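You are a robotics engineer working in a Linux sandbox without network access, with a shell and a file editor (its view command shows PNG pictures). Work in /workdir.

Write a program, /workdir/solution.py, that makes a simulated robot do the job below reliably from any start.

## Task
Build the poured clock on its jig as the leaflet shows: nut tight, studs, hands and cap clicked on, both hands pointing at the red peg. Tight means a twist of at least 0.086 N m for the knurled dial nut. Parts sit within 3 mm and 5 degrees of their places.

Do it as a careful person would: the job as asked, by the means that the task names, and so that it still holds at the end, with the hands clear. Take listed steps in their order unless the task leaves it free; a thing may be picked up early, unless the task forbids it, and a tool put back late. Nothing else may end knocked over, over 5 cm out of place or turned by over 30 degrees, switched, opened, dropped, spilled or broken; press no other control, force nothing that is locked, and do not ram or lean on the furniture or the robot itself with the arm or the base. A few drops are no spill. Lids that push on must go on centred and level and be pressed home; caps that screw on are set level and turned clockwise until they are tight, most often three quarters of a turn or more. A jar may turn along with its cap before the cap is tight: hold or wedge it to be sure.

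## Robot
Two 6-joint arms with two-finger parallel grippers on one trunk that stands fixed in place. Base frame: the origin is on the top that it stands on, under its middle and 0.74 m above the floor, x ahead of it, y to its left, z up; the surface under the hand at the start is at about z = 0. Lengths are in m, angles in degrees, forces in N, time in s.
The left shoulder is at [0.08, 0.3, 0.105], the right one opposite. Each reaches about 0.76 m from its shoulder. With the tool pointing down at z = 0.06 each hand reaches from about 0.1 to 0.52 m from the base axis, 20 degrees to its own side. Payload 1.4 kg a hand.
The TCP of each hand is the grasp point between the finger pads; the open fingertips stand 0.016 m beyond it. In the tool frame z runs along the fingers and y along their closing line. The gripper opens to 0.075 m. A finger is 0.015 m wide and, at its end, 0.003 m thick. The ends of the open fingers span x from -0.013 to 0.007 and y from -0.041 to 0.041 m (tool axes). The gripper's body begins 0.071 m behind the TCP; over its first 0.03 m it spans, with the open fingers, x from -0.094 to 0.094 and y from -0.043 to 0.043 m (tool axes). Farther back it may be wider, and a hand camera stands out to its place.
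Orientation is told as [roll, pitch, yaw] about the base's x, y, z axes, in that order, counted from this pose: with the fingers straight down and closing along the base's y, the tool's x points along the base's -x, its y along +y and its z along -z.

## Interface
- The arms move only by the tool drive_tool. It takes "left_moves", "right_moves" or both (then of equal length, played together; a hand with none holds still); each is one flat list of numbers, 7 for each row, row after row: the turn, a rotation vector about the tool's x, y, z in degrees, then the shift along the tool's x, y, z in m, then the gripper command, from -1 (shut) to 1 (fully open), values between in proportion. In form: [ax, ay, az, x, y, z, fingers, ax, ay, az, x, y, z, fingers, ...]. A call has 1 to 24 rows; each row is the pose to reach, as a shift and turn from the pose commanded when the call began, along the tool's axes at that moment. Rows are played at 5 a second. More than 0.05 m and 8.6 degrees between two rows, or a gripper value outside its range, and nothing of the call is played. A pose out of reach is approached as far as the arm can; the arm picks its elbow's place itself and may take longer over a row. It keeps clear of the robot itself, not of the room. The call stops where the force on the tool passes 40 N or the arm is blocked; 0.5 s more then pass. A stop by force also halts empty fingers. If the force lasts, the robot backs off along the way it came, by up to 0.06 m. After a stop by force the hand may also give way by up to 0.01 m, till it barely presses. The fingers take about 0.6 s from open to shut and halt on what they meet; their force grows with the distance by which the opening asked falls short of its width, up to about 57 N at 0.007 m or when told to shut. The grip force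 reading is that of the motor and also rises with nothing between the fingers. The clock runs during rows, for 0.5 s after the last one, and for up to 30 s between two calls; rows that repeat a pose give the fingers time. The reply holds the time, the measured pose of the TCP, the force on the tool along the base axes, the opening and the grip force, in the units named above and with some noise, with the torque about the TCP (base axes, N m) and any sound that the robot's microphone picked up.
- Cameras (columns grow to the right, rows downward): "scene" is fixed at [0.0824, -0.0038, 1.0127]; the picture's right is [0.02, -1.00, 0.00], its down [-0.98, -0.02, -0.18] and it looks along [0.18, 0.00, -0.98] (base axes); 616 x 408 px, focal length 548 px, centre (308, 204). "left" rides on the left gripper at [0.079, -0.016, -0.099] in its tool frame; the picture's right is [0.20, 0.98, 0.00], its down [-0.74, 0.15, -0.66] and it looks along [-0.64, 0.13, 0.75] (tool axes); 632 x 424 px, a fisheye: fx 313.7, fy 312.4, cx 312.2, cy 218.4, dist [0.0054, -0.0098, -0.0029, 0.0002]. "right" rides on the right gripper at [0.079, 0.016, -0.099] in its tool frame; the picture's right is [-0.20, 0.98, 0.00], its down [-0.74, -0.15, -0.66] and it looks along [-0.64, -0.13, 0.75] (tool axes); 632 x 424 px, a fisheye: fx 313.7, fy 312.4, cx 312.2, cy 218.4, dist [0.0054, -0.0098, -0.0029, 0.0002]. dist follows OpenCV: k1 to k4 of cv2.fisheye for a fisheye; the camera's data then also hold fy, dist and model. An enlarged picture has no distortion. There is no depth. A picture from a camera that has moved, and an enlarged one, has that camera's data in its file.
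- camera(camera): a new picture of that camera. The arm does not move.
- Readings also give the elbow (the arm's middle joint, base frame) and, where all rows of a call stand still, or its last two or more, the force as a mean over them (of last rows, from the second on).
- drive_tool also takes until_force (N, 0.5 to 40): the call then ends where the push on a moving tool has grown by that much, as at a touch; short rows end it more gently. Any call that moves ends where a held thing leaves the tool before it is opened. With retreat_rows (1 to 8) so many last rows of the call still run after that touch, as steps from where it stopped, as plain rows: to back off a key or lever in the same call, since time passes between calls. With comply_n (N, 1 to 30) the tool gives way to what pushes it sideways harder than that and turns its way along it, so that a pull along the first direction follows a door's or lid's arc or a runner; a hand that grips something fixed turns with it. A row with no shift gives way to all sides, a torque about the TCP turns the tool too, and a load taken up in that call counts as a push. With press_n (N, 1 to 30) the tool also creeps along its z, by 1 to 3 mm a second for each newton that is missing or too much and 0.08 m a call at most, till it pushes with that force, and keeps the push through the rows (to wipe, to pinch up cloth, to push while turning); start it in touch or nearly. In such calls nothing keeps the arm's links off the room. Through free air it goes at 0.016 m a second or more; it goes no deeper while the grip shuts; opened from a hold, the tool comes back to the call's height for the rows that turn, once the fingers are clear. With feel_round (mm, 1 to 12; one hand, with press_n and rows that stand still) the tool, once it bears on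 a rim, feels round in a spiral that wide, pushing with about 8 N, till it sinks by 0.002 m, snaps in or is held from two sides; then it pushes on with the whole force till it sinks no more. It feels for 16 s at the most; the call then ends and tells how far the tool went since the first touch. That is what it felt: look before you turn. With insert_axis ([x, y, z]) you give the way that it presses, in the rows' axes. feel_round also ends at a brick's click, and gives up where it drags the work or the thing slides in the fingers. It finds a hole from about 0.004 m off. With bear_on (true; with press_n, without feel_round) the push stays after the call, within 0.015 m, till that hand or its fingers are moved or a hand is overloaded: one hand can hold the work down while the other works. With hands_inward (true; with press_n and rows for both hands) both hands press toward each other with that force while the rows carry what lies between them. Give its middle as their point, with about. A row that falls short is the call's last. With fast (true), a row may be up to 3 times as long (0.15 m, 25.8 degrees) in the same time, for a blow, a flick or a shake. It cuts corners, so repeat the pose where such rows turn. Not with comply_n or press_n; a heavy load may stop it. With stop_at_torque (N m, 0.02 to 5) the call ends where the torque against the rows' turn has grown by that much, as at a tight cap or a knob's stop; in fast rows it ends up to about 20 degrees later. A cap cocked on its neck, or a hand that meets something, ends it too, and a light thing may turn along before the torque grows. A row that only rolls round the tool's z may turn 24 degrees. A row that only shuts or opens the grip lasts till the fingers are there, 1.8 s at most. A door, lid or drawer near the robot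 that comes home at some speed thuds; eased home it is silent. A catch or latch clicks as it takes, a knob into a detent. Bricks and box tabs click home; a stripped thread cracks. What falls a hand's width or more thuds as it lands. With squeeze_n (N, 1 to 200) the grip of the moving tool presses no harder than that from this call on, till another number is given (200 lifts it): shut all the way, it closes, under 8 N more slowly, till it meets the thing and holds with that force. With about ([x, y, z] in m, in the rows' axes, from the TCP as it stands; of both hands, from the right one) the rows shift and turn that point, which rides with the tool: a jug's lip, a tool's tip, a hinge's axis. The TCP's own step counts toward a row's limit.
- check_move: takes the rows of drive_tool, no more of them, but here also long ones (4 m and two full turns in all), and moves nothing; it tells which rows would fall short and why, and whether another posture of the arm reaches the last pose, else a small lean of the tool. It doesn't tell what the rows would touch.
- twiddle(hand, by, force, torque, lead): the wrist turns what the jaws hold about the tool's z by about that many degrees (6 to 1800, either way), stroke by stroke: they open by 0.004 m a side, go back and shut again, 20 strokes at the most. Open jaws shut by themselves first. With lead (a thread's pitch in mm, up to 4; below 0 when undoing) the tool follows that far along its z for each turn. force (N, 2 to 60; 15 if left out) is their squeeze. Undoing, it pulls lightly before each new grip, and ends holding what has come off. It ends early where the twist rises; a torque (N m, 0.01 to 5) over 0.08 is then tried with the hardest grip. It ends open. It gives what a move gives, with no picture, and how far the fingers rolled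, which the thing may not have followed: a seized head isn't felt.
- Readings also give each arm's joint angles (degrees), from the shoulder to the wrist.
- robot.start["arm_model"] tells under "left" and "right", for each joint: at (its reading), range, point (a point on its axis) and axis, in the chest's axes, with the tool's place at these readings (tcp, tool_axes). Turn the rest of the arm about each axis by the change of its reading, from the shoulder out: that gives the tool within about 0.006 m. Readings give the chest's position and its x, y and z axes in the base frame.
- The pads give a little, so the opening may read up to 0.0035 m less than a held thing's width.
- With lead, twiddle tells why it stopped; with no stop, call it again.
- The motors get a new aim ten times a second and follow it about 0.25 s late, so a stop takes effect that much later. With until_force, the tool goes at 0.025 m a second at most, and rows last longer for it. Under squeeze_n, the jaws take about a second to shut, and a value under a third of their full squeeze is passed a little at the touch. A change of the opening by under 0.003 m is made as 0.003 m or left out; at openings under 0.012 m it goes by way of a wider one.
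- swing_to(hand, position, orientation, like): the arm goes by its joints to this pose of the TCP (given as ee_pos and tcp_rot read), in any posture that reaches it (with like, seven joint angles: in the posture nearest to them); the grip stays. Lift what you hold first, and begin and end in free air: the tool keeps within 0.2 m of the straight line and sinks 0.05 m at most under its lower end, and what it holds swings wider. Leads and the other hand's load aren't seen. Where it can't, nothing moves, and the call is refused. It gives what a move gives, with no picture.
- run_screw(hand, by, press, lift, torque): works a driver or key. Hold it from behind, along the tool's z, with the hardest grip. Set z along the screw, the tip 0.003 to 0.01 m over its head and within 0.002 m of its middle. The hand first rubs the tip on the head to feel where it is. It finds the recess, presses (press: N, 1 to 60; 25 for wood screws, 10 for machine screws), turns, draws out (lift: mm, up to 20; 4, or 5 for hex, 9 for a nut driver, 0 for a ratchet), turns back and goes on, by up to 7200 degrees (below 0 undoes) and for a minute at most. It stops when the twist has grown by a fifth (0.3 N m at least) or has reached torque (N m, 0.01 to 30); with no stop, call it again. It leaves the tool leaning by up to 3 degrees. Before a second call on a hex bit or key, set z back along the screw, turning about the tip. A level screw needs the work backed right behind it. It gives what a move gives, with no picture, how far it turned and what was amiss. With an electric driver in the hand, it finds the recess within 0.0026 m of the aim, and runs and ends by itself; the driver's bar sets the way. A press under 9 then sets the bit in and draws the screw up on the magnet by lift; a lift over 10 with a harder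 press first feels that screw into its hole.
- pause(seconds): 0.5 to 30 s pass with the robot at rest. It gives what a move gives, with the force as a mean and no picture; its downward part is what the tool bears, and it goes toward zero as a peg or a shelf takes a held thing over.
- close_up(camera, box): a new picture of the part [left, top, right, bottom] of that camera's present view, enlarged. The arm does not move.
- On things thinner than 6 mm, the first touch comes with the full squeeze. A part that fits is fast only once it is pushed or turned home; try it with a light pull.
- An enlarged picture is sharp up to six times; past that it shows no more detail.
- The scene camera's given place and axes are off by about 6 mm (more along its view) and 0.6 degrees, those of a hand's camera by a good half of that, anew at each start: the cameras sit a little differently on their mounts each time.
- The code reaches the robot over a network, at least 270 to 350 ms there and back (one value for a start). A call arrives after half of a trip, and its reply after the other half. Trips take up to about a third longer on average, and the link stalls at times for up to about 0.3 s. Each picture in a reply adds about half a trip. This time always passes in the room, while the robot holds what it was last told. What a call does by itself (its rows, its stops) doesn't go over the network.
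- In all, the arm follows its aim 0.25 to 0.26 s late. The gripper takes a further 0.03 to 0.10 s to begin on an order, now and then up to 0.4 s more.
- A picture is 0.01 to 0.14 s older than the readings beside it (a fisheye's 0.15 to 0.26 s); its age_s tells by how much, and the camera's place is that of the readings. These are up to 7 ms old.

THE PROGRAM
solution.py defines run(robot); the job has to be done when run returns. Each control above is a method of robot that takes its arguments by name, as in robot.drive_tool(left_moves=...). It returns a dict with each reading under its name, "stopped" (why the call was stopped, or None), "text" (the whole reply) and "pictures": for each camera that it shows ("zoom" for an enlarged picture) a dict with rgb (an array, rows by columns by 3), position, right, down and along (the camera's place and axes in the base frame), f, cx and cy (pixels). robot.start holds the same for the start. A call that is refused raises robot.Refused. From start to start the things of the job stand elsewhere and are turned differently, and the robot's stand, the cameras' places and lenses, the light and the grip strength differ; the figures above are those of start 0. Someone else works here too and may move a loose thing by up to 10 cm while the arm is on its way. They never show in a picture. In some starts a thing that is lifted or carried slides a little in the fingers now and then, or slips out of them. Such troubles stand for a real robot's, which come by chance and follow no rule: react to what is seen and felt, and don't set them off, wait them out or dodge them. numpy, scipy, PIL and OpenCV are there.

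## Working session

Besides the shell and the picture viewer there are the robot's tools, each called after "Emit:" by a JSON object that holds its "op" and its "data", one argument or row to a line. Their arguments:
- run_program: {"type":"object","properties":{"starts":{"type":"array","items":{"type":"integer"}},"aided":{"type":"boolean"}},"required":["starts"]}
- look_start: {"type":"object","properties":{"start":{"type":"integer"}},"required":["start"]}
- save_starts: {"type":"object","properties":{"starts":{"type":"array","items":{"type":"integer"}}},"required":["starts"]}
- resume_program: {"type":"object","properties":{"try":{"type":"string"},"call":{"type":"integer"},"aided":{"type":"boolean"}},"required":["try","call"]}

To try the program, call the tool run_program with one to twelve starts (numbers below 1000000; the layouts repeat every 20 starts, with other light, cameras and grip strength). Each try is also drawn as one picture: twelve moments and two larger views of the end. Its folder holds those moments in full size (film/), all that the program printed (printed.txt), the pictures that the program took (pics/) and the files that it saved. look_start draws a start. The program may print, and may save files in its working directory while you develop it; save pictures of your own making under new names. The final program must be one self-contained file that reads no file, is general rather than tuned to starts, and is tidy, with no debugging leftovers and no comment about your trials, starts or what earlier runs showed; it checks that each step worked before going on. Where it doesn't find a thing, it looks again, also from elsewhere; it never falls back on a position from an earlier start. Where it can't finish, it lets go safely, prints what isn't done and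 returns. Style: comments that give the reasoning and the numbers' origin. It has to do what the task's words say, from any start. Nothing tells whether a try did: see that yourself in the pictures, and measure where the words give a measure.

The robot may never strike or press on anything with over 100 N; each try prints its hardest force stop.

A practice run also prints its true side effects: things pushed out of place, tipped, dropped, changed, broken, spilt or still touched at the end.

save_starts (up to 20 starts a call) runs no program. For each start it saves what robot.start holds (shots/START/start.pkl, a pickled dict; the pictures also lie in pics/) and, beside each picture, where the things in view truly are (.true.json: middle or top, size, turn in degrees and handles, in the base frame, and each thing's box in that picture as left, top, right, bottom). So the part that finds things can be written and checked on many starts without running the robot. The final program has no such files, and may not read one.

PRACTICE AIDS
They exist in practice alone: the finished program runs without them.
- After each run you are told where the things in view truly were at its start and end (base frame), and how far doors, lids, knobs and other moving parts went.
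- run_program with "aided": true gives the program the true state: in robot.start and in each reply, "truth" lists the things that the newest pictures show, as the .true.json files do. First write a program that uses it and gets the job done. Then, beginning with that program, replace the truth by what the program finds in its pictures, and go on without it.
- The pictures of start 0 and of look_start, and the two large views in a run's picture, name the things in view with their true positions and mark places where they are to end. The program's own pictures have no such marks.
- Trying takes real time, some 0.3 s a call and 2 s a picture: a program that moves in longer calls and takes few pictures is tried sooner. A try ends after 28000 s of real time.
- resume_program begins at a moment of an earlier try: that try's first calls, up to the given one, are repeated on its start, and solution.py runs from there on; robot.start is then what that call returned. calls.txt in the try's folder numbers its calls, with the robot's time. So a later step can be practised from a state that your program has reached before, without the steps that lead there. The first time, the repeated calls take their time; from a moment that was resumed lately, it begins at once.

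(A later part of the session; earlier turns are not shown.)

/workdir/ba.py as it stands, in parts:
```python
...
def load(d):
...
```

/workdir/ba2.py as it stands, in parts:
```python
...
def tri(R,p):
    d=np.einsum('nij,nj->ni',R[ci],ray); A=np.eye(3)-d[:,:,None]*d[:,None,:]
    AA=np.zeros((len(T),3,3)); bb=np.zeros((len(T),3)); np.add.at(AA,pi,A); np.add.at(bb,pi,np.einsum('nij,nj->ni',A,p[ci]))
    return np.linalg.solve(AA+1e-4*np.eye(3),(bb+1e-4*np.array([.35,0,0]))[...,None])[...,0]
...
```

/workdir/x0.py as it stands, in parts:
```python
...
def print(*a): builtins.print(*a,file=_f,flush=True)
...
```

```bash
cd /workdir; sed -i "/^L=pickle/d" an1.py; time python3 ba2.py
```

```text
med px 0.1895116511442159
plane [-23.23  -7.69   5.04] 760 0.36139568226991853
[  0   4   6  10 207 150  17  12   8   6   5   1   6   9   4   2   7   8   2   6   9   4   7   9   9  18  11   7  22  13  18   9   3   1   1   0   3   5  13  44 919 378  24   3   2   0   2   1   0]
r [ 9.7  3.6 99.9 76.7 89.7  9.7] 410 [-0.76 -3.24  1.  ] [-1.49  0.87  4.4 ]
r [ 12.3  -7.1 105.4  81.4  89.9  11.8] 401 [-0.53 -3.34  0.85] [-1.2  -0.36  4.41]
r [ 10.    4.3 110.7  65.2  90.3  10.3] 319 [-0.73 -3.27  1.09] [-1.44  1.39  4.77]
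r [ 21.4  16.9  90.8  72.1  90.1 -18. ] 311 [-0.18 -3.22  0.91] [-5.58 -0.45  5.54]
r [ 18.2   8.2 101.5  70.9  90.  -72.2] 198 [-0.44 -3.12  1.06] [-3.69 -7.42  7.34]
r [-5.7 11.  98.  70.7 89.7 38.9] 207 [-1.67 -2.97  1.08] [4.58 1.17 4.92]
r [ -9.2   0.8 109.5  69.6  90.   80.6] 81 [-1.79 -2.89  1.05] [ 9.85 -3.7   5.9 ]
r [ 11.8 -12.5 122.2  46.   95.3  11.5] 446 [-0.4  -3.16  0.29] [-3.9   1.06  7.31]
r [ -3.6  10.1 102.6  68.6  65.5  -3.9] 385 [-1.67 -2.87  1.03] [-3.1  -3.69  5.32]
r [ 21.   17.   94.3  77.5 112.6  21.7] 261 [ 0.18 -3.75  1.16] [-1.09  5.71  0.45]
r [25.4 17.  86.6 77.  90.4 25.7] 497 [-0.03 -3.38  1.02] [-3.54  4.07  4.05]
r [45.7 34.4 60.1 84.7 90.3 45.6] 766 [ 1.05 -3.24  1.03] [-8.5   7.03  4.63]
r [50.  39.2 53.5 87.5 89.8  0.6] 704 [ 1.17 -2.93  0.82] [-11.4    1.31   3.76]
r [ 54.9  35.8  58.7  86.2  90.  -45. ] 604 [ 1.36 -2.73  0.81] [-10.12  -4.44   4.86]
r [ 56.4  25.8  73.8  80.3  89.9 -93.7] 398 [ 1.31 -2.78  0.8 ] [-3.23 -6.66  7.45]
r [50.3 38.7 53.6 87.4 89.9 -0.3] 709 [ 1.22 -2.93  1.14] [-13.04   2.09   4.1 ]
r [43.8 26.1 73.7 80.8 90.2 94. ] 529 [ 0.84 -3.36  1.16] [-1.74  8.91  5.31]
r [41.3 40.8 50.2 88.2 90.1 52.3] 632 [ 0.93 -3.41  1.17] [-7.1   9.48  5.47]
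r [50.9 25.9 74.  80.2 90.1 51.1] 652 [ 1.31 -3.07  1.11] [-9.24  7.54  4.14]
r [50.   7.7 99.9 42.5 89.9  0.2] 735 [ 1.3  -2.63  0.46] [-14.71  -0.42   6.98]
r [56.4 21.9 81.5 45.8 88.3 -3.2] 822 [ 1.53 -2.46  0.34] [-16.53  -1.51   6.6 ]
r [44.2 10.6 94.3 75.5 90.3 13.7] 365 [ 1.07 -3.21  0.89] [-8.06  2.18  4.4 ]
r [-0.1 24.8 73.  82.2 90.   0.4] 311 [-1.3  -2.97  0.8 ] [-1.22  0.5   5.16]
l [ 9.9  3.6 99.9 76.7 89.9  9.6] 973 [0.53 0.82 0.38] [-5.06 -0.84  1.74]
l [ 12.3  -6.9 105.4  81.2  90.1  12.3] 825 [0.56 0.63 0.46] [-4.61 -1.32  1.56]
l [  9.9   4.4 110.2  65.8  90.1  10.7] 864 [0.56 0.72 0.19] [-5.19 -1.82  2.1 ]
l [ 21.5  16.2  91.4  71.6  89.9 -18.4] 795 [0.96 0.66 0.47] [0.17 1.58 1.81]
l [ 18.1   7.7 102.4  70.5  90.2 -72.2] 750 [1.   0.96 0.14] [ 1.98 -3.2   1.44]
l [-5.5 11.6 97.4 71.2 90.  38.9] 560 [0.11 0.8  0.09] [-9.02 -5.51  1.61]
l [ -9.2   0.4 110.   69.4  90.   80.8] 555 [0.26 0.69 0.08] [-8.9  -9.83  0.91]
l [ 11.5 -12.1 121.8  46.   94.9  11.4] 808 [0.84 0.92 0.62] [-6.97  0.11 -1.42]
l [ -3.4  10.3 102.3  68.7  65.5  -3.7] 871 [0.36 0.58 0.22] [-4.98 -1.47 -0.65]
l [ 20.9  16.8  94.7  77.3 112.8  21.7] 769 [0.65 0.56 0.36] [-3.32 -2.    4.41]
l [25.8 16.8 86.2 77.2 90.6 25.8] 964 [1.12 0.51 0.44] [-2.1   1.65  1.25]
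l [45.4 35.1 59.5 85.2 90.1 45.6] 891 [ 1.62 -0.06  0.24] [ 1.72  1.21 -1.41]
l [50.  39.3 53.2 87.5 89.7  0.5] 716 [1.86 0.04 0.49] [ 7.    1.57 -1.39]
l [ 54.8  35.   59.7  85.4  89.9 -45.1] 432 [ 2.07 -0.07  0.51] [ 9.78 -1.39 -1.07]
l [ 56.8  25.4  74.9  79.9  90.2 -93.2] 283 [ 2.39 -0.1   0.43] [ 9.02 -5.19 -2.17]
l [50.2 38.7 53.4 87.2 89.8 -0.7] 693 [1.83 0.04 0.12] [ 5.47  0.35 -1.11]
l [43.8 26.6 73.1 81.2 90.2 93.7] 508 [ 1.75 -0.14  0.08] [-2.58 -2.24 -2.48]
l [41.2 40.2 51.2 87.5 90.2 53. ] 934 [1.59 0.03 0.17] [-0.56  0.24 -1.37]
l [50.7 26.  73.9 80.9 89.9 50.7] 693 [ 1.79 -0.11  0.33] [ 1.88  0.82 -2.16]
l [50.2  8.  99.5 42.3 90.1  0. ] 491 [ 2.21 -0.03  0.38] [ 3.66  2.66 -5.41]
l [56.2 21.9 81.5 45.8 88.1 -2.8] 468 [ 2.35 -0.32  0.66] [ 8.47  3.59 -6.72]
l [44.  10.3 94.2 75.6 90.1 13.1] 773 [1.51 0.11 0.27] [ 1.94  0.64 -0.03]
l [ 0.  24.9 73.  81.8 90.4  0.6] 459 [0.26 0.91 0.44] [-5.83  0.15  2.46]
real	0m29.917s
user	0m29.071s
sys	0m1.032s
```

```bash
cd /workdir; cat > ba3.py <<'E'
from ba import *
V,AM,X=pickle.load(open('ba2.pkl','rb'))
J=[0,1,3,4,5,6]
def axes(h,q):
    m=AM[h]; R=np.eye(3); t=np.zeros(3); A=[];P=[]
    for j in J:
        a=np.array(m['axis'][j]); a=a/np.linalg.norm(a); p=np.array(m['point'][j])+[0,0,0.105]
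        A.append(R@a); P.append(R@p+t)
        Q=Rot.from_rotvec(a*np.radians(q[j]-m['at'][j])).as_matrix(); t=t+R@(p-Q@p); R=R@Q
    return np.array(A),np.array(P),R@(np.array(m['tcp'])+[0,0,.105])+t,R@np.array(m['tool_axes']).T
for v in V:
    v['A'],v['P'],tcp,Rt=axes(v['h'],v['q']); v['Rtool']=Rt
    P=v['P']; cm=[((P[1]+P[2])/2,1.3,1),((P[2]+P[3])/2,0.9,2),((P[3]+P[4])/2,0.4,3),(tcp-Rt[:,2]*0.11,1.0,5)]
    v['tau']=np.array([sum(np.cross(c-P[j],[0,0,-9.8*m])@v['A'][j] for c,m,k in cm if k>=j) for j in range(6)])
    v['fk']=(tcp-v['tcp'])*1000
print(np.abs([v['fk'] for v in V]).max(0))
def model(x,v,opt):
    o=0 if v['h']=='right' else 30; a=x[o:o+30]
    d=np.radians(a[:6]+(a[12:18]*v['tau'] if 's' in opt else 0)); R=v['R']; p=v['p']
    p=p+R@a[9:12]/1000; R=R@Rot.from_rotvec(a[6:9],degrees=True).as_matrix()
    for j in range(5,-1,-1):
        Q=Rot.from_rotvec(v['A'][j]*d[j]).as_matrix(); R=Q@R; p=Q@(p-v['P'][j])+v['P'][j]
    if 'b' in opt:
        Q=Rot.from_rotvec(a[18:21],degrees=True).as_matrix(); R=Q@R; p=Q@(p-v['P'][0])+v['P'][0]+a[21:24]/1000
    g=x[60:]; Q=Rot.from_rotvec([g[5],g[6],g[0]],degrees=True).as_matrix()
    return Q@R,(Q@(p-[.3,0,0]))*(1+g[4]/100)+g[1:4]/1000+[.3,0,0]
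for opt in['','s','sb']:
    def res(x):
        o=[]
        for v in V:
            R,p=model(x,v,opt); o+=[*Rot.from_matrix(R@v['Rt'].T).as_rotvec(degrees=True)/0.1,*(p-v['pt'])*1000/0.5]
        return np.r_[o,x[:60]/np.tile([3]*6+[.4]*3+[3]*3+[1]*6+[2]*3+[5]*3+[1]*6,2),x[60:]/[3,10,10,1,3,.05,.05]]
    f=least_squares(res,np.zeros(67),loss='soft_l1'); x=f.x; r=f.fun[:6*len(V)].reshape(-1,6)*([.1]*3+[.5]*3)
    print('opt',opt,'rms',r.std(0),'gauge',x[60:])
    for o in(0,30): print(' dq',x[o:o+6],'mount',x[o+6:o+12],'sag',x[o+12:o+18],'base',x[o+18:o+24])
    if opt=='s' and len(sys.argv)>1:
        for v,a in zip(V,r): print(v['h'][0],a,v['tau'],v['F'])
E
python3 ba3.py 1
```

```text
[0.68 0.58 0.56]
opt  rms [0.21 0.1  0.14 0.47 0.49 0.45] gauge [ -0.58  -1.83 -12.97   3.69  -0.38   0.1   -0.71]
 dq [ 1.95  0.3   0.14 -2.7   1.31  0.48] mount [-0.03  0.19  0.02  4.83 -0.96 -8.73] sag [-0. -0. -0.  0. -0.  0.] base [ 0.  0.  0. -0.  0.  0.]
 dq [-1.45  0.92  0.61  0.2   0.63 -0.68] mount [-0.01 -0.14 -0.26  5.1   1.01 -4.04] sag [ 0.  0. -0. -0.  0. -0.] base [-0. -0. -0. -0. -0. -0.]
opt s rms [0.16 0.1  0.14 0.43 0.45 0.43] gauge [ -0.59  -1.88 -13.46   4.16  -0.34   0.01  -0.61]
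 dq [ 1.99  0.14  0.58 -2.8   1.28  0.52] mount [ 0.09  0.17 -0.    4.79 -1.67 -8.3 ] sag [ 0.    0.   -0.08  0.35  0.41  0.15] base [ 0. -0. -0.  0. -0. -0.]
 dq [-1.42  0.27 -1.51  0.5   0.79 -0.63] mount [ 0.15 -0.14 -0.25  5.04 -0.25 -2.73] sag [-0.    0.07  0.43  0.23  0.21  0.51] base [ 0.  0. -0. -0. -0. -0.]
r [ 0.07 -0.03 -0.03 -0.02 -0.08 -0.02] [ 0.    4.7   4.22 -0.35  0.08 -0.  ] [2.6, 1.2, 0.9]
r [-0.04  0.04  0.1  -0.2   0.44 -0.35] [ 0.    3.27  4.21 -0.34  0.09 -0.  ] [3.5, -0.7, 2.7]
r [ 0.06 -0.   -0.12  0.23 -0.4  -0.18] [ 0.    4.71  4.13 -0.35  0.07  0.  ] [-0.5, -0.1, 1.3]
r [ 0.07 -0.05  0.06 -0.26 -0.24 -0.34] [ 0.    6.45  4.23 -0.33 -0.13  0.  ] [-2.8, -0.4, -2.3]
r [ 0.13 -0.02 -0.08  0.36 -0.74 -0.12] [ 0.    5.57  4.48 -0.07 -0.41 -0.  ] [2.8, 1.6, 1.0]
r [ 0.22 -0.06 -0.12  0.46 -0.47  0.46] [ 0.    5.76  4.3  -0.25  0.27 -0.  ] [-4.2, 1.0, -1.8]
r [ 0.07 -0.06 -0.09  0.49  0.2   0.48] [ 0.    4.66  4.55  0.01  0.43 -0.  ] [0.4, 0.9, -0.3]
r [ 0.07  0.05  0.25  0.24  0.29 -0.01] [0.   3.17 4.82 0.27 0.03 0.  ] [2.6, 0.8, 1.2]
r [ 0.32  0.02  0.06  0.24 -0.27  0.02] [ 0.    5.47  4.13 -0.38  0.2  -0.18] [-2.2, 1.2, -1.1]
r [-0.24  0.18 -0.02 -0.61 -0.14  0.76] [ 0.    6.23  3.99 -0.54 -0.06  0.18] [-2.0, -1.7, -1.1]
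r [ 0.07 -0.03 -0.04 -0.32  0.27  0.35] [ 0.    6.48  4.25 -0.33  0.18  0.  ] [1.6, 0.2, -0.8]
r [-0.08 -0.03 -0.08 -0.3   0.34 -0.25] [ 0.    8.62  4.31 -0.2   0.31 -0.  ] [-4.3, -4.5, -2.1]
r [ 0.01 -0.12  0.16 -1.03  0.24  0.19] [ 0.    8.95  4.13 -0.36  0.01 -0.  ] [4.5, 4.1, 2.5]
r [-0.05 -0.11  0.17 -0.28  0.41  0.55] [ 0.    8.73  4.27 -0.24 -0.3  -0.  ] [3.9, 5.2, 2.2]
r [-0.05 -0.04  0.17 -0.7   0.74  0.22] [ 0.    7.99  4.67  0.11 -0.43  0.  ] [2.1, 3.1, 0.7]
r [-0.03 -0.1  -0.17  0.25 -0.25 -0.07] [ 0.    8.91  4.13 -0.35 -0.   -0.  ] [2.0, 2.9, 1.1]
r [-0.05 -0.05 -0.18  0.27 -0.48  0.42] [0.   8.01 4.65 0.09 0.43 0.  ] [3.4, 3.2, 1.6]
r [-0.17  0.07 -0.22  0.31 -0.73 -0.52] [ 0.    9.28  4.29 -0.17  0.34 -0.  ] [-6.6, -5.8, -3.2]
r [-0.1  -0.13 -0.14  0.05 -0.41 -0.39] [ 0.    7.7   4.37 -0.2   0.33  0.  ] [3.2, 4.0, 1.1]
r [-0.03 -0.01  0.01  0.42 -0.28 -0.3 ] [ 0.    5.99  4.96  0.4   0.   -0.  ] [2.7, 3.7, 1.2]
r [-0.07  0.    0.12  0.04 -0.3  -0.12] [ 0.    7.85  5.    0.42 -0.01  0.  ] [-3.1, -3.8, -2.4]
r [-0.13 -0.    0.08 -0.61  0.18 -0.65] [ 0.    5.62  4.22 -0.35  0.1   0.  ] [-0.1, -0.3, 0.5]
r [ 0.19 -0.11  0.16  0.1   0.59  0.  ] [ 0.    7.4   4.19 -0.35  0.   -0.  ] [-5.5, -0.3, -2.8]
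l [ 0.19 -0.14 -0.09  0.11 -0.4  -0.01] [ 0.    4.7   4.22 -0.35  0.07 -0.  ] [3.8, -1.2, 2.4]
l [ 0.2  -0.1  -0.17  0.01 -0.48  0.39] [ 0.    3.3   4.22 -0.34  0.09  0.  ] [2.8, 1.1, 1.2]
l [ 0.15 -0.08  0.09  0.26  0.41  0.09] [ 0.    4.72  4.14 -0.36  0.08  0.  ] [-2.2, 0.2, 0.4]
l [ 0.12  0.1  -0.17 -0.03 -0.45 -0.07] [ 0.    6.38  4.25 -0.31 -0.13  0.  ] [-3.6, 1.8, -1.4]
l [0.24 0.01 0.14 0.02 1.   0.47] [ 0.    5.5   4.48 -0.07 -0.41 -0.  ] [3.3, -1.5, 1.2]
l [ 0.3   0.    0.19  0.21  0.29 -0.7 ] [ 0.    5.82  4.29 -0.26  0.27  0.  ] [2.8, 0.1, 0.7]
l [ 0.25  0.09  0.2   0.08  0.13 -0.76] [ 0.    4.61  4.56  0.01  0.43 -0.  ] [2.6, 0.1, 0.8]
l [ 0.14  0.03 -0.08 -0.05 -0.28  0.05] [ 0.    3.22  4.82  0.27  0.03 -0.  ] [1.6, 1.4, -1.0]
l [ 0.09  0.04 -0.02 -0.17  0.23 -0.12] [ 0.    5.5   4.14 -0.38  0.2  -0.18] [-1.6, -0.8, -0.3]
l [ 0.23  0.06 -0.01 -0.11  0.14  0.32] [ 0.    6.2   3.99 -0.54 -0.07  0.18] [-3.3, 2.3, 0.3]
l [-0.03 -0.02 -0.15 -0.54 -1.01 -0.4 ] [ 0.    6.46  4.26 -0.32  0.18  0.  ] [-1.4, 0.8, -1.0]
l [-0.12  0.14  0.05 -0.45 -0.03 -0.18] [ 0.    8.68  4.3  -0.22  0.31 -0.  ] [-4.0, 4.3, -2.4]
l [-0.24  0.09 -0.2  -0.65  0.26  0.22] [ 0.    8.97  4.13 -0.35  0.01 -0.  ] [-1.9, 0.3, -1.2]
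l [-0.13  0.13 -0.21  0.1  -0.2  -0.07] [ 0.    8.66  4.29 -0.23 -0.3  -0.  ] [-4.8, 5.8, -2.4]
l [-0.15  0.01 -0.13 -0.33 -0.28  0.27] [ 0.    7.93  4.66  0.1  -0.43 -0.  ] [2.6, -4.1, 0.4]
l [-0.2   0.07  0.19  0.65  0.93 -0.09] [ 0.    8.91  4.14 -0.34 -0.   -0.  ] [0.4, -0.3, 0.3]
l [-0.1   0.13  0.2   0.78  0.19 -0.06] [0.   8.06 4.65 0.08 0.43 0.01] [2.8, -4.3, 2.1]
l [-0.09  0.15  0.13  0.62  0.66 -0.69] [ 0.    9.24  4.31 -0.16  0.34 -0.01] [0.4, -1.1, 1.1]
l [-0.27  0.   -0.04 -0.49  0.21  0.8 ] [ 0.    7.69  4.35 -0.22  0.33  0.  ] [3.7, -4.6, 1.8]
l [-0.21  0.2   0.24  0.44  0.51  0.33] [ 0.    6.03  4.97  0.41 -0.    0.  ] [0.2, -1.4, 0.0]
l [-0.16  0.35 -0.04 -1.15 -0.16 -0.18] [ 0.    7.84  5.    0.42 -0.   -0.  ] [-2.1, 4.2, -2.5]
l [-0.15 -0.02  0.03  0.39  0.17  0.86] [ 0.    5.59  4.23 -0.35  0.1   0.  ] [3.4, -3.0, 1.3]
l [ 0.22  0.11 -0.15 -0.06 -0.66 -1.28] [ 0.    7.42  4.2  -0.35  0.    0.  ] [-0.4, -0.5, 0.7]
opt sb rms [0.07 0.06 0.13 0.41 0.44 0.27] gauge [ -0.52  -1.88 -12.08   0.09  -0.27   0.     0.  ]
 dq [ 1.34 -0.25 -0.21 -2.67  1.46  0.48] mount [ 0.12  0.18  0.01  4.85 -1.75 -8.18] sag [0.   0.03 0.05 0.31 0.38 0.2 ] base [ 0.01 -0.28  0.56 -1.81 -0.61  1.03]
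 dq [-0.98  0.75 -0.22  0.46  0.49 -0.67] mount [ 0.16 -0.11 -0.22  5.12 -0.14 -2.71] sag [0.   0.04 0.2  0.31 0.42 0.37] base [ 0.01 -1.21  0.42  1.3  -1.37  1.14]
```

```bash
cd /workdir
mkdir -p src; cat > src/a_core.py <<'E'
import itertools

import cv2
import numpy as np
from scipy.optimize import least_squares
from scipy.spatial.transform import Rotation

MM = 0.001
UP = np.array([0.0, 0.0, 1.0])
HANDS = ("right", "left")


class Trouble(Exception):
    """A step that cannot be finished."""


def note(*words):
    """Dev log (replaced in development)."""


# ---------------------------------------------------------------- geometry

def unit(v):
    v = np.asarray(v, float)
    return v / np.maximum(np.linalg.norm(v, axis=-1, keepdims=True), 1e-12)


def length(v):
    return float(np.linalg.norm(v))


def turn(vector):
    """Rotation matrix of a rotation vector in degrees."""
    return Rotation.from_rotvec(vector, degrees=True).as_matrix()


def turn_of(matrix):
    return Rotation.from_matrix(matrix).as_rotvec(degrees=True)


def wrap(angle, period=360.0):
    return (angle + period / 2) % period - period / 2


def heading(angle):
    return np.array([np.cos(np.radians(angle)), np.sin(np.radians(angle)), 0.0])


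def bearing(v):
    return float(np.degrees(np.arctan2(v[1], v[0])))


def flat(v, z=0.0):
    return np.array([v[0], v[1], z])


def skew(v):
    return np.cross(np.eye(3), np.asarray(v)[..., None, :])


class Pose:
    """A frame: place p and axes R (columns)."""

    def __init__(self, p=(0, 0, 0), R=None):
        self.p = np.array(p, float)
        self.R = np.eye(3) if R is None else np.array(R, float)

    def __matmul__(self, other):
        if isinstance(other, Pose):
            return Pose(self.p + self.R @ other.p, self.R @ other.R)
        return np.asarray(other, float) @ self.R.T + self.p

    def inv(self):
        return Pose(-self.R.T @ self.p, self.R.T)

    def moved(self, shift):
        return Pose(self.p + shift, self.R)

    def toward(self, other, part):
        return Pose(self.p + part * (other.p - self.p), turn(part * turn_of(other.R @ self.R.T)) @ self.R)


def about(point, vector):
    """The turn by a rotation vector round a point."""
    R = turn(vector)
    return Pose(point - R @ point, R)


FINGERS_DOWN = np.diag([-1.0, 1.0, -1.0])


def tool_axes(yaw, lean=0.0, roll=0.0):
    """Tool axes with the camera looking along yaw; lean swings the fingertips that way, roll to its left."""
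    return turn([0, 0, yaw]) @ turn([0, -lean, 0]) @ turn([roll, 0, 0]) @ FINGERS_DOWN


# ---------------------------------------------------------------- pictures

class Picture:
    """A picture with its lens and the pose of its camera (columns: right, down, along)."""

    def __init__(self, data):
        self.rgb = data["rgb"]
        axes = np.column_stack([data["right"], data["down"], data["along"]])
        self.given = Pose(data["position"], Rotation.from_matrix(axes).as_matrix())
        self.pose = self.given
        self.focal = np.array([data["f"], data.get("fy", data["f"])])
        self.centre = np.array([data["cx"], data["cy"]])
        self.dist = np.array(data["dist"]) if data.get("model") == "fisheye" else None
        self.size = np.array(self.rgb.shape[1::-1])

    def _stretch(self, angle):
        return 1 + sum(k * angle ** (2 * i + 2) for i, k in enumerate(self.dist))

    def pixels_of(self, v):
        """Pixels of directions in the camera's axes."""
        if self.dist is None:
            return self.centre + self.focal * v[..., :2] / np.maximum(v[..., 2:], 1e-4)
        off_axis = np.linalg.norm(v[..., :2], axis=-1, keepdims=True)
        angle = np.minimum(np.arctan2(off_axis, v[..., 2:]), 1.5)
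        return self.centre + self.focal * angle * self._stretch(angle) * unit(v[..., :2])

    def project(self, points):
        return self.pixels_of(self.pose.inv() @ points)

    def rays(self, pixels):
        """Unit directions, in the camera's axes, of pixels."""
        v = (np.asarray(pixels, float) - self.centre) / self.focal
        if self.dist is None:
            return unit(np.concatenate([v, np.ones_like(v[..., :1])], -1))
        angle = bent = np.linalg.norm(v, axis=-1, keepdims=True)
        for _ in range(6):
            angle = bent / self._stretch(angle)
        return np.concatenate([np.sin(angle) * unit(v), np.cos(angle)], -1)

    def on_level(self, pixels, z):
        """Where the pixels' rays meet the level z."""
        d = self.rays(pixels) @ self.pose.R.T
        return self.pose.p + d * (z - self.pose.p[2]) / np.minimum(d[..., 2:], -1e-3)

    def inside(self, pixels, margin=0):
        return np.all((pixels >= margin) & (pixels <= self.size - 1 - margin), axis=-1)


def sample(image, pixels):
    """Bilinear values of an image at an (n, m, 2) array of pixels."""
    return cv2.remap(image, np.asarray(pixels, np.float32), None, cv2.INTER_LINEAR, borderMode=cv2.BORDER_REPLICATE)


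# ---------------------------------------------------------------- arm model

JOINTS = [0, 1, 3, 4, 5, 6]  # the third of the seven readings is no joint on these arms

# Layout of an arm's error vector, and how large each kind is expected to be.
OFFSET, SAG, BASE_TURN, BASE_SHIFT, MOUNT_TURN, MOUNT_SHIFT = (
    slice(0, 6), slice(6, 12), slice(12, 15), slice(15, 18), slice(18, 21), slice(21, 24))
ERROR_SPREAD = np.r_[[2.5] * 6, 0.001, 0.05, 0.1, 0.2, 0.2, 0.2, 0.5, 0.5, 0.01, [1 * MM] * 3, [0.3] * 3, [5 * MM] * 3]
ERROR_MEAN = np.r_[[0.0] * 6, 0.0, 0.05, 0.1, 0.3, 0.3, 0.3, [0.0] * 12]


class ArmModel:
    """Kinematics of one arm, and the errors between its motors' readings and its true pose."""

    def __init__(self, spec, chest):
        self.axis = unit(np.array(spec["axis"])[JOINTS]) @ chest.R.T
        self.point = chest @ np.array(spec["point"])[JOINTS]
        self.home = np.array(spec["at"])[JOINTS]
        self.low, self.high = np.array(spec["range"])[JOINTS].T
        self.tool = chest @ Pose(spec["tcp"], Rotation.from_matrix(np.transpose(spec["tool_axes"])).as_matrix())
        self.errors = ERROR_MEAN.copy()

    def chain(self, q):
        """Axes, axis points and tool pose at the readings q."""
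        turns = turn(self.axis * (q - self.home)[:, None])
        moved, axes, points = Pose(), [], []
        for axis, point, R in zip(self.axis, self.point, turns):
            axes.append(moved.R @ axis)
            points.append(moved @ point)
            moved = moved @ Pose(point - R @ point, R)
        return np.array(axes), np.array(points), moved @ self.tool

    def correction(self, q, errors=None):
        """The small motion that takes the tool from where it is read to where it is."""
        errors = self.errors if errors is None else errors
        axes, points, tool = self.chain(q)
        # Rough link masses (kg); only the shape of the load matters, as the sag per N m is fitted.
        masses = [(1, 1.3, points[1:3].mean(0)), (2, 0.9, points[2:4].mean(0)), (3, 0.4, points[3:5].mean(0)),
                  (5, 1.0, tool @ [-0.043, 0, -0.11])]
        load = np.zeros(6)
        for last, mass, middle in masses:
            load[:last + 1] += np.sum(np.cross(middle - points, -9.8 * mass * UP) * axes, 1)[:last + 1]
        total = about(points[0], errors[BASE_TURN]).moved(errors[BASE_SHIFT])
        for point, R in zip(points, turn(axes * (errors[OFFSET] + errors[SAG] * load)[:, None])):
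            total = total @ Pose(point - R @ point, R)
        return total

    def camera(self, q, given, errors=None):
        """True pose of the hand camera from its given one."""
        errors = self.errors if errors is None else errors
        return self.correction(q, errors) @ given @ Pose(errors[MOUNT_SHIFT], turn(errors[MOUNT_TURN]))

    def solve(self, pose, q):
        """Readings that put the read tool at pose (Newton's method from q, limits ignored), or None."""
        q = np.array(q, float)
        for _ in range(40):
            axes, points, tool = self.chain(q)
            miss = np.r_[pose.p - tool.p, 0.2 * np.radians(turn_of(pose.R @ tool.R.T))]
            if length(miss) < 0.05 * MM:
                return q
            jacobian = np.c_[np.cross(axes, tool.p - points), 0.2 * axes].T
            step = np.degrees(np.linalg.solve(jacobian.T @ jacobian + 1e-6 * np.eye(6), jacobian.T @ miss))
            q += step / max(1.0, np.abs(step).max() / 20)
        return None

    def slack(self, q):
        """Degrees left to the nearest joint limit."""
        return -np.inf if q is None else float(np.minimum(q - self.low, self.high - q).min())
E
cat > src/b_calib.py <<'E'


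# ---------------------------------------------------------------- self-calibration

def hand_mask(pictures):
    """Pixels of a hand camera that show the room: the gripper and the lens's rim are dark in most pictures."""
    grey = np.percentile([cv2.cvtColor(p.rgb, cv2.COLOR_RGB2GRAY) for p in pictures], 75, axis=0)
    return cv2.erode((grey > 0.6 * np.median(grey[:150])).astype(np.uint8), np.ones((13, 13), np.uint8))


def landmarks(picture, mask):
    """SIFT points as (pixels, descriptors): of the plain picture, and of the table seen as from straight above."""
    sift = cv2.SIFT_create(900, contrastThreshold=0.02, enable_precise_upscale=True)
    grey = cv2.cvtColor(picture.rgb, cv2.COLOR_RGB2GRAY)
    step, half = 0.8 * MM, 420
    def table(pixels):
        offset = (pixels - half) * [step, -step]
        return flat(picture.pose.p, 0.01) + np.concatenate([offset, 0 * offset[..., :1]], -1)
    grid = np.stack(np.meshgrid(np.arange(2 * half), np.arange(2 * half)), -1)
    source = picture.project(table(grid)).astype(np.float32)
    seen = cv2.remap(mask, source, None, cv2.INTER_NEAREST) * (np.linalg.norm(grid - half, axis=-1) < half)
    plan = cv2.remap(grey, source, None, cv2.INTER_CUBIC)
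    found = []
    for image, valid, back in ((grey, mask, lambda uv: uv),
                               (plan, cv2.erode(seen.astype(np.uint8), np.ones((9, 9), np.uint8)),
                                lambda uv: picture.project(table(uv)))):
        points, descriptors = sift.detectAndCompute(image, valid)
        if len(points) < 2:
            found.append((np.zeros((0, 3)), np.zeros((0, 128), np.float32)))
        else:
            found.append((picture.rays(back(np.array([p.pt for p in points]))), descriptors))
    return found


def tracks_between(pictures):
    """Points seen in three or more pictures, as arrays of (track, picture, ray)."""
    masks = {hand: hand_mask([p for p in pictures if p.hand == hand]) for hand in {p.hand for p in pictures}}
    marks = [landmarks(p, masks[p.hand]) for p in pictures]
    parent = {}
    def root(key):
        while parent.setdefault(key, key) != key:
            key = parent[key]
        return key
    matcher = cv2.BFMatcher()
    for i, j in itertools.combinations(range(len(pictures)), 2):
        pairs = []
        for kind in (0, 1):
            if min(len(marks[i][kind][0]), len(marks[j][kind][0])) > 1:
                pairs += [(kind, m.queryIdx, m.trainIdx)
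                          for m, other in matcher.knnMatch(marks[i][kind][1], marks[j][kind][1], k=2)
                          if m.distance < 0.7 * other.distance]
        if len(pairs) < 15:
            continue
        a = np.array([marks[i][kind][0][m] for kind, m, _ in pairs])
        b = np.array([marks[j][kind][0][n] for kind, _, n in pairs])
        _, agree = cv2.findEssentialMat(a[:, :2] / a[:, 2:], b[:, :2] / b[:, 2:], np.eye(3), cv2.RANSAC, 0.999, 0.003)
        if agree is not None and agree.sum() >= 12:
            for kind, m, n in itertools.compress(pairs, agree.ravel()):
                parent[root((i, kind, m))] = root((j, kind, n))
    groups = {}
    for key in list(parent):
        groups.setdefault(root(key), []).append(key)
    groups = [g for g in groups.values() if len(g) >= 3 and len({key[0] for key in g}) == len(g)]
    seen = [(track, i, marks[i][kind][0][m]) for track, group in enumerate(groups) for i, kind, m in group]
    return [np.array(column) for column in zip(*seen)]


def adjust_bundle(pictures, models, tracks):
    """Fit both arms' errors so that the pictures agree on the points they share, with the table at z = 0.

    Each picture may also lie a little off the model, as the joints have play.
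    Returns the median miss in pixels.
    """
    track, shot, ray = tracks
    count, n, k = track.max() + 1, len(pictures), len(ERROR_MEAN)
    spread = np.r_[np.tile(ERROR_SPREAD, 2), np.tile([0.07, 0.07, 0.15, 0.5 * MM, 0.5 * MM, 0.3 * MM], n)]
    mean = np.r_[np.tile(ERROR_MEAN, 2), np.zeros(6 * n)]
    state = np.zeros(len(spread))  # in units of the spread

    def cameras():
        """Poses, and their derivatives (turn in radians, shift) by the state."""
        values, poses, slope = mean + state * spread, [], np.zeros((n, 6, len(state)))
        for i, picture in enumerate(pictures):
            first, own = k * HANDS.index(picture.hand), slice(2 * k + 6 * i, 2 * k + 6 * i + 6)
            errors, model = values[first:first + k], models[picture.hand]
            pose = model.camera(picture.q, picture.given, errors)
            if i not in slopes:
                nudged = [model.camera(picture.q, picture.given, errors + d) for d in np.diag(0.01 * ERROR_SPREAD)]
                slopes[i] = 100 * np.array([np.r_[np.radians(turn_of(c.R @ pose.R.T)), c.p - pose.p] for c in nudged]).T
            slope[i, :, first:first + k] = slopes[i]
            slope[i, :, own] = np.diag(np.r_[np.radians(spread[own][:3]), spread[own][3:]])
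            poses.append(Pose(pose.p + values[own][3:], turn(values[own][:3]) @ pose.R))
        return np.array([c.R for c in poses]), np.array([c.p for c in poses]), slope

    def by_track(values):
        total = np.zeros((count,) + values.shape[1:])
        np.add.at(total, track, values)
        return total

    slopes, points = {}, None
    # The limit beyond which a miss (radians) counts as a false match shrinks as the fit settles.
    for lap, limit in enumerate([0.05] * 3 + [0.015] * 3 + [0.005] * 3 + [0.002] * 7):
        R, p, slope = cameras()
        sight = np.einsum("nij,nj->ni", R[shot], ray)
        if lap < 4:
            across = np.eye(3) - sight[:, :, None] * sight[:, None, :]
            points = np.linalg.solve(by_track(across) + 1e-4 * np.eye(3),
                                     by_track(across @ p[shot][..., None]) + [[0.35e-4], [0], [0]])[..., 0]
        toward = points[track] - p[shot]
        far = np.maximum(np.linalg.norm(toward, axis=1), 0.05)
        miss = unit(toward) - sight
        size = np.linalg.norm(miss, axis=1)
        weight = 1 / np.sqrt(1 + (size / limit) ** 2) / max(0.002, limit / 3)
        by_point = (np.eye(3) - toward[:, :, None] * toward[:, None, :] / far[:, None, None] ** 2)
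        by_point *= (weight / far)[:, None, None]
        by_camera = np.concatenate([skew(sight) * weight[:, None, None], -by_point], 2)
        miss = (miss * weight[:, None])[..., None]
        point_normal = by_track(by_point.transpose(0, 2, 1) @ by_point) + 4 * np.eye(3)
        point_pull = by_track(by_point.transpose(0, 2, 1) @ miss)
        if lap >= 7:
            # The paint spots are the largest cluster of points near the table's level: hold them to z = 0.
            level = points[:, 2]
            low = level[np.abs(level) < 0.015] if lap < 12 else np.zeros(1)
            top = low[np.argmax((np.abs(low[:, None] - low) < 2 * MM).sum(1))]
            on_table = (np.abs(level - top) < (3 if lap < 12 else 1.5) * MM) / (1 * MM) ** 2
            point_normal[:, 2, 2] += on_table
            point_pull[:, 2, 0] += on_table * level
        # Schur complement: the points are eliminated, leaving a small system in the state.
        camera_normal, camera_pull, mixed = np.zeros((n, 6, n, 6)), np.zeros((n, 6, 1)), np.zeros((count, n, 6, 3))
        np.add.at(camera_normal, (shot, slice(None), shot), by_camera.transpose(0, 2, 1) @ by_camera)
        np.add.at(camera_pull, shot, by_camera.transpose(0, 2, 1) @ miss)
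        mixed[track, shot] = by_camera.transpose(0, 2, 1) @ by_point
        mixed, inverse = mixed.reshape(count, 6 * n, 3), np.linalg.inv(point_normal)
        normal = camera_normal.reshape(6 * n, -1) - np.tensordot(mixed @ inverse, mixed, ([0, 2], [0, 2]))
        pull = camera_pull.ravel() - (mixed @ inverse @ point_pull).sum(0).ravel()
        slope = slope.reshape(6 * n, -1)
        step = -np.linalg.solve(slope.T @ normal @ slope + np.eye(len(state)), slope.T @ pull + state)
        state = state + step
        points = points - (inverse @ (point_pull + mixed.transpose(0, 2, 1) @ (slope @ step)[:, None]))[..., 0]
    for i, hand in enumerate(HANDS):
        models[hand].errors = (mean + state * spread)[i * k:(i + 1) * k]
    for picture, axes, place in zip(pictures, *cameras()[:2]):
        picture.pose = Pose(place, axes)
    note("bundle", count, len(track), "table", int((on_table > 0).sum()), "play rms", state[2 * k:].reshape(-1, 6).std(0),
         "\n per pic", np.bincount(shot[size < 0.003], minlength=n), "\n z", np.histogram(points[points[:, 0] < 0.44, 2] / MM, np.arange(-3.5, 40))[0])
    return float(np.median(size) * pictures[0].focal[0])
E
cat > t1.py <<'E'
import pickle,time,sys
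exec(open('src/a_core.py').read()+open('src/b_calib.py').read())
np.set_printoptions(precision=2,suppress=True,linewidth=200); note=print
L=pickle.load(open('runs/006_start6/log.pkl','rb')); S=L[0][2]
chest=Pose(S['chest position'],np.transpose(S['chest axes']))
P=[]
for n,a,r in L:
    if 'right_ee_pos' in r: last=r
    if n=='camera':
        h=a['camera']; p=Picture(r['pictures'][h]); p.hand=h; p.q=np.array(last[h+'_joint angles'])[JOINTS]; P.append(p)
def show(M):
    for h in HANDS:
        e=M[h].errors; print(h,e[OFFSET],'sag',e[SAG],'base',e[BASE_TURN],e[BASE_SHIFT]*1000,'mount',e[MOUNT_TURN],e[MOUNT_SHIFT]*1000)
ref=None
for sel in (range(23),[0,1,2,4,5,7,8,9,11,13,16,19,22],[1,2,4,6,7,9,11,13,16,19]):
    Q=[P[i] for i in sel]+[P[23+i] for i in sel]
    for p in Q: p.pose=p.given
    M={h:ArmModel(S['arm_model'][h],chest) for h in HANDS}
    t=time.time(); T=tracks_between(Q); print(time.time()-t); print(adjust_bundle(Q,M,T),time.time()-t); show(M)
    if ref is None: ref=[p.pose for p in P]; pickle.dump({h:M[h].errors for h in HANDS},open('err6.pkl','wb'))
    d=np.array([np.r_[turn_of(M[p.hand].camera(p.q,p.given).R@r.R.T),(M[p.hand].camera(p.q,p.given).p-r.p)*1000] for p,r in zip(P,ref)])
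    print(d[:23].mean(0),d[:23].std(0),d[23:].mean(0),d[23:].std(0))
E
python3 t1.py
```

```text
76.2950394153595
bundle 3478 20707 table 658 play rms [0.75 0.78 0.93 0.8  0.83 0.67] 
 per pic [342 338 261 232 142 141  67 319 296 200 309 537 514 388 262 506 326 439 508 399 518 275 254 704 623 637 534 540 406 439 567 619 578 683 672 498 279 211 480 346 622 536 288 276 636 339] 
 z [   1    0    1  316    6    0    1    3    7    1    5   11    2    3    5    7    6    7    6    7   17   14   11   17   12   16   12   20   25   19    9    4    4    4    1    5   10   14   99
 1066   73   10    4]
0.18400919477782834 78.13017797470093
right [ 2.18 -0.24  0.   -2.58  1.45  0.39] sag [ 0.    0.03 -0.01  0.37  0.64  0.3 ] base [-0.02 -0.33  0.  ] [-0.08  0.49  0.19] mount [-0.04  0.18  0.1 ] [ 4.97 -1.52 -8.02]
left [-1.7   0.71  0.3   0.56  0.41 -0.59] sag [0.   0.03 0.07 0.39 0.57 0.3 ] base [ 0.1  -1.23  0.  ] [ 0.08 -0.49 -0.05] mount [-0.02 -0.18 -0.19] [ 5.27  0.34 -2.59]
[ 0.    0.    0.01  0.   -0.01 -0.  ] [0.05 0.05 0.13 0.37 0.35 0.24] [ 0.    0.   -0.   -0.    0.01  0.  ] [0.05 0.06 0.15 0.43 0.47 0.16]
31.52383303642273
bundle 1971 9322 table 382 play rms [0.72 0.71 0.96 0.58 0.72 0.53] 
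 per pic [335 314 265 117 113 322 292 186 390 289 222 244 210 655 542 579 457 285 542 536 478 402 207 195 174 259] 
 z [  0   0   1 153   4   0   0   2   2   2   3   3   3   1   3   0   2   4   3   4  12   3   9   8  10   3   4  10   5   3   1   1   0   2   1   1   5   8  31 675  72   4   0]
0.16376730326128183 32.2819185256958
right [ 2.18 -0.21 -0.39 -2.5   1.44  0.38] sag [0.   0.03 0.04 0.39 0.63 0.3 ] base [ 0.01 -0.33  0.  ] [-0.07  0.33 -0.02] mount [-0.05  0.17  0.1 ] [ 4.97 -1.59 -7.91]
left [-1.69  0.6  -0.03  0.65  0.44 -0.56] sag [0.   0.03 0.12 0.47 0.57 0.3 ] base [ 0.13 -1.19  0.  ] [ 0.07 -0.33 -0.13] mount [-0.01 -0.17 -0.18] [ 5.32  0.23 -2.37]
[ 0.04 -0.01  0.01  0.31 -0.14  0.07] [0.06 0.06 0.13 0.37 0.37 0.26] [ 0.02 -0.04  0.03  0.07  0.14  0.24] [0.06 0.07 0.15 0.43 0.48 0.19]
21.883833646774292
bundle 1326 5625 table 220 play rms [0.64 0.64 1.   0.63 0.58 0.47] 
 per pic [206 185  69  22 229 142 382 285 205 243 404 482 360 276 420 433 403 201 187 157] 
 z [  0   0   0 113   2   0   0   1   2   0   1   1   1   1   1   1   1   4   1   1   8   4   4   3   6   0   1   5   2   2   1   0   0   1   0   1   3   4  21 558  41   6   0]
0.15647478006289278 22.39290499687195
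right [ 2.18  0.   -0.69 -2.41  1.49  0.34] sag [0.   0.04 0.06 0.39 0.45 0.3 ] base [ 0.11 -0.35  0.  ] [-0.05  0.31  0.11] mount [-0.09  0.18  0.11] [ 4.95 -1.69 -8.18]
left [-1.71  0.65 -0.19  0.66  0.53 -0.55] sag [0.   0.05 0.14 0.48 0.38 0.3 ] base [-0.01 -1.21  0.  ] [ 0.05 -0.31  0.06] mount [-0.03 -0.18 -0.2 ] [ 5.25  0.17 -2.53]
[ 0.05  0.02  0.05  0.65 -0.19  0.37] [0.07 0.05 0.13 0.43 0.43 0.33] [-0.01 -0.02  0.06  0.26  0.44  0.4 ] [0.06 0.07 0.15 0.45 0.46 0.24]
```

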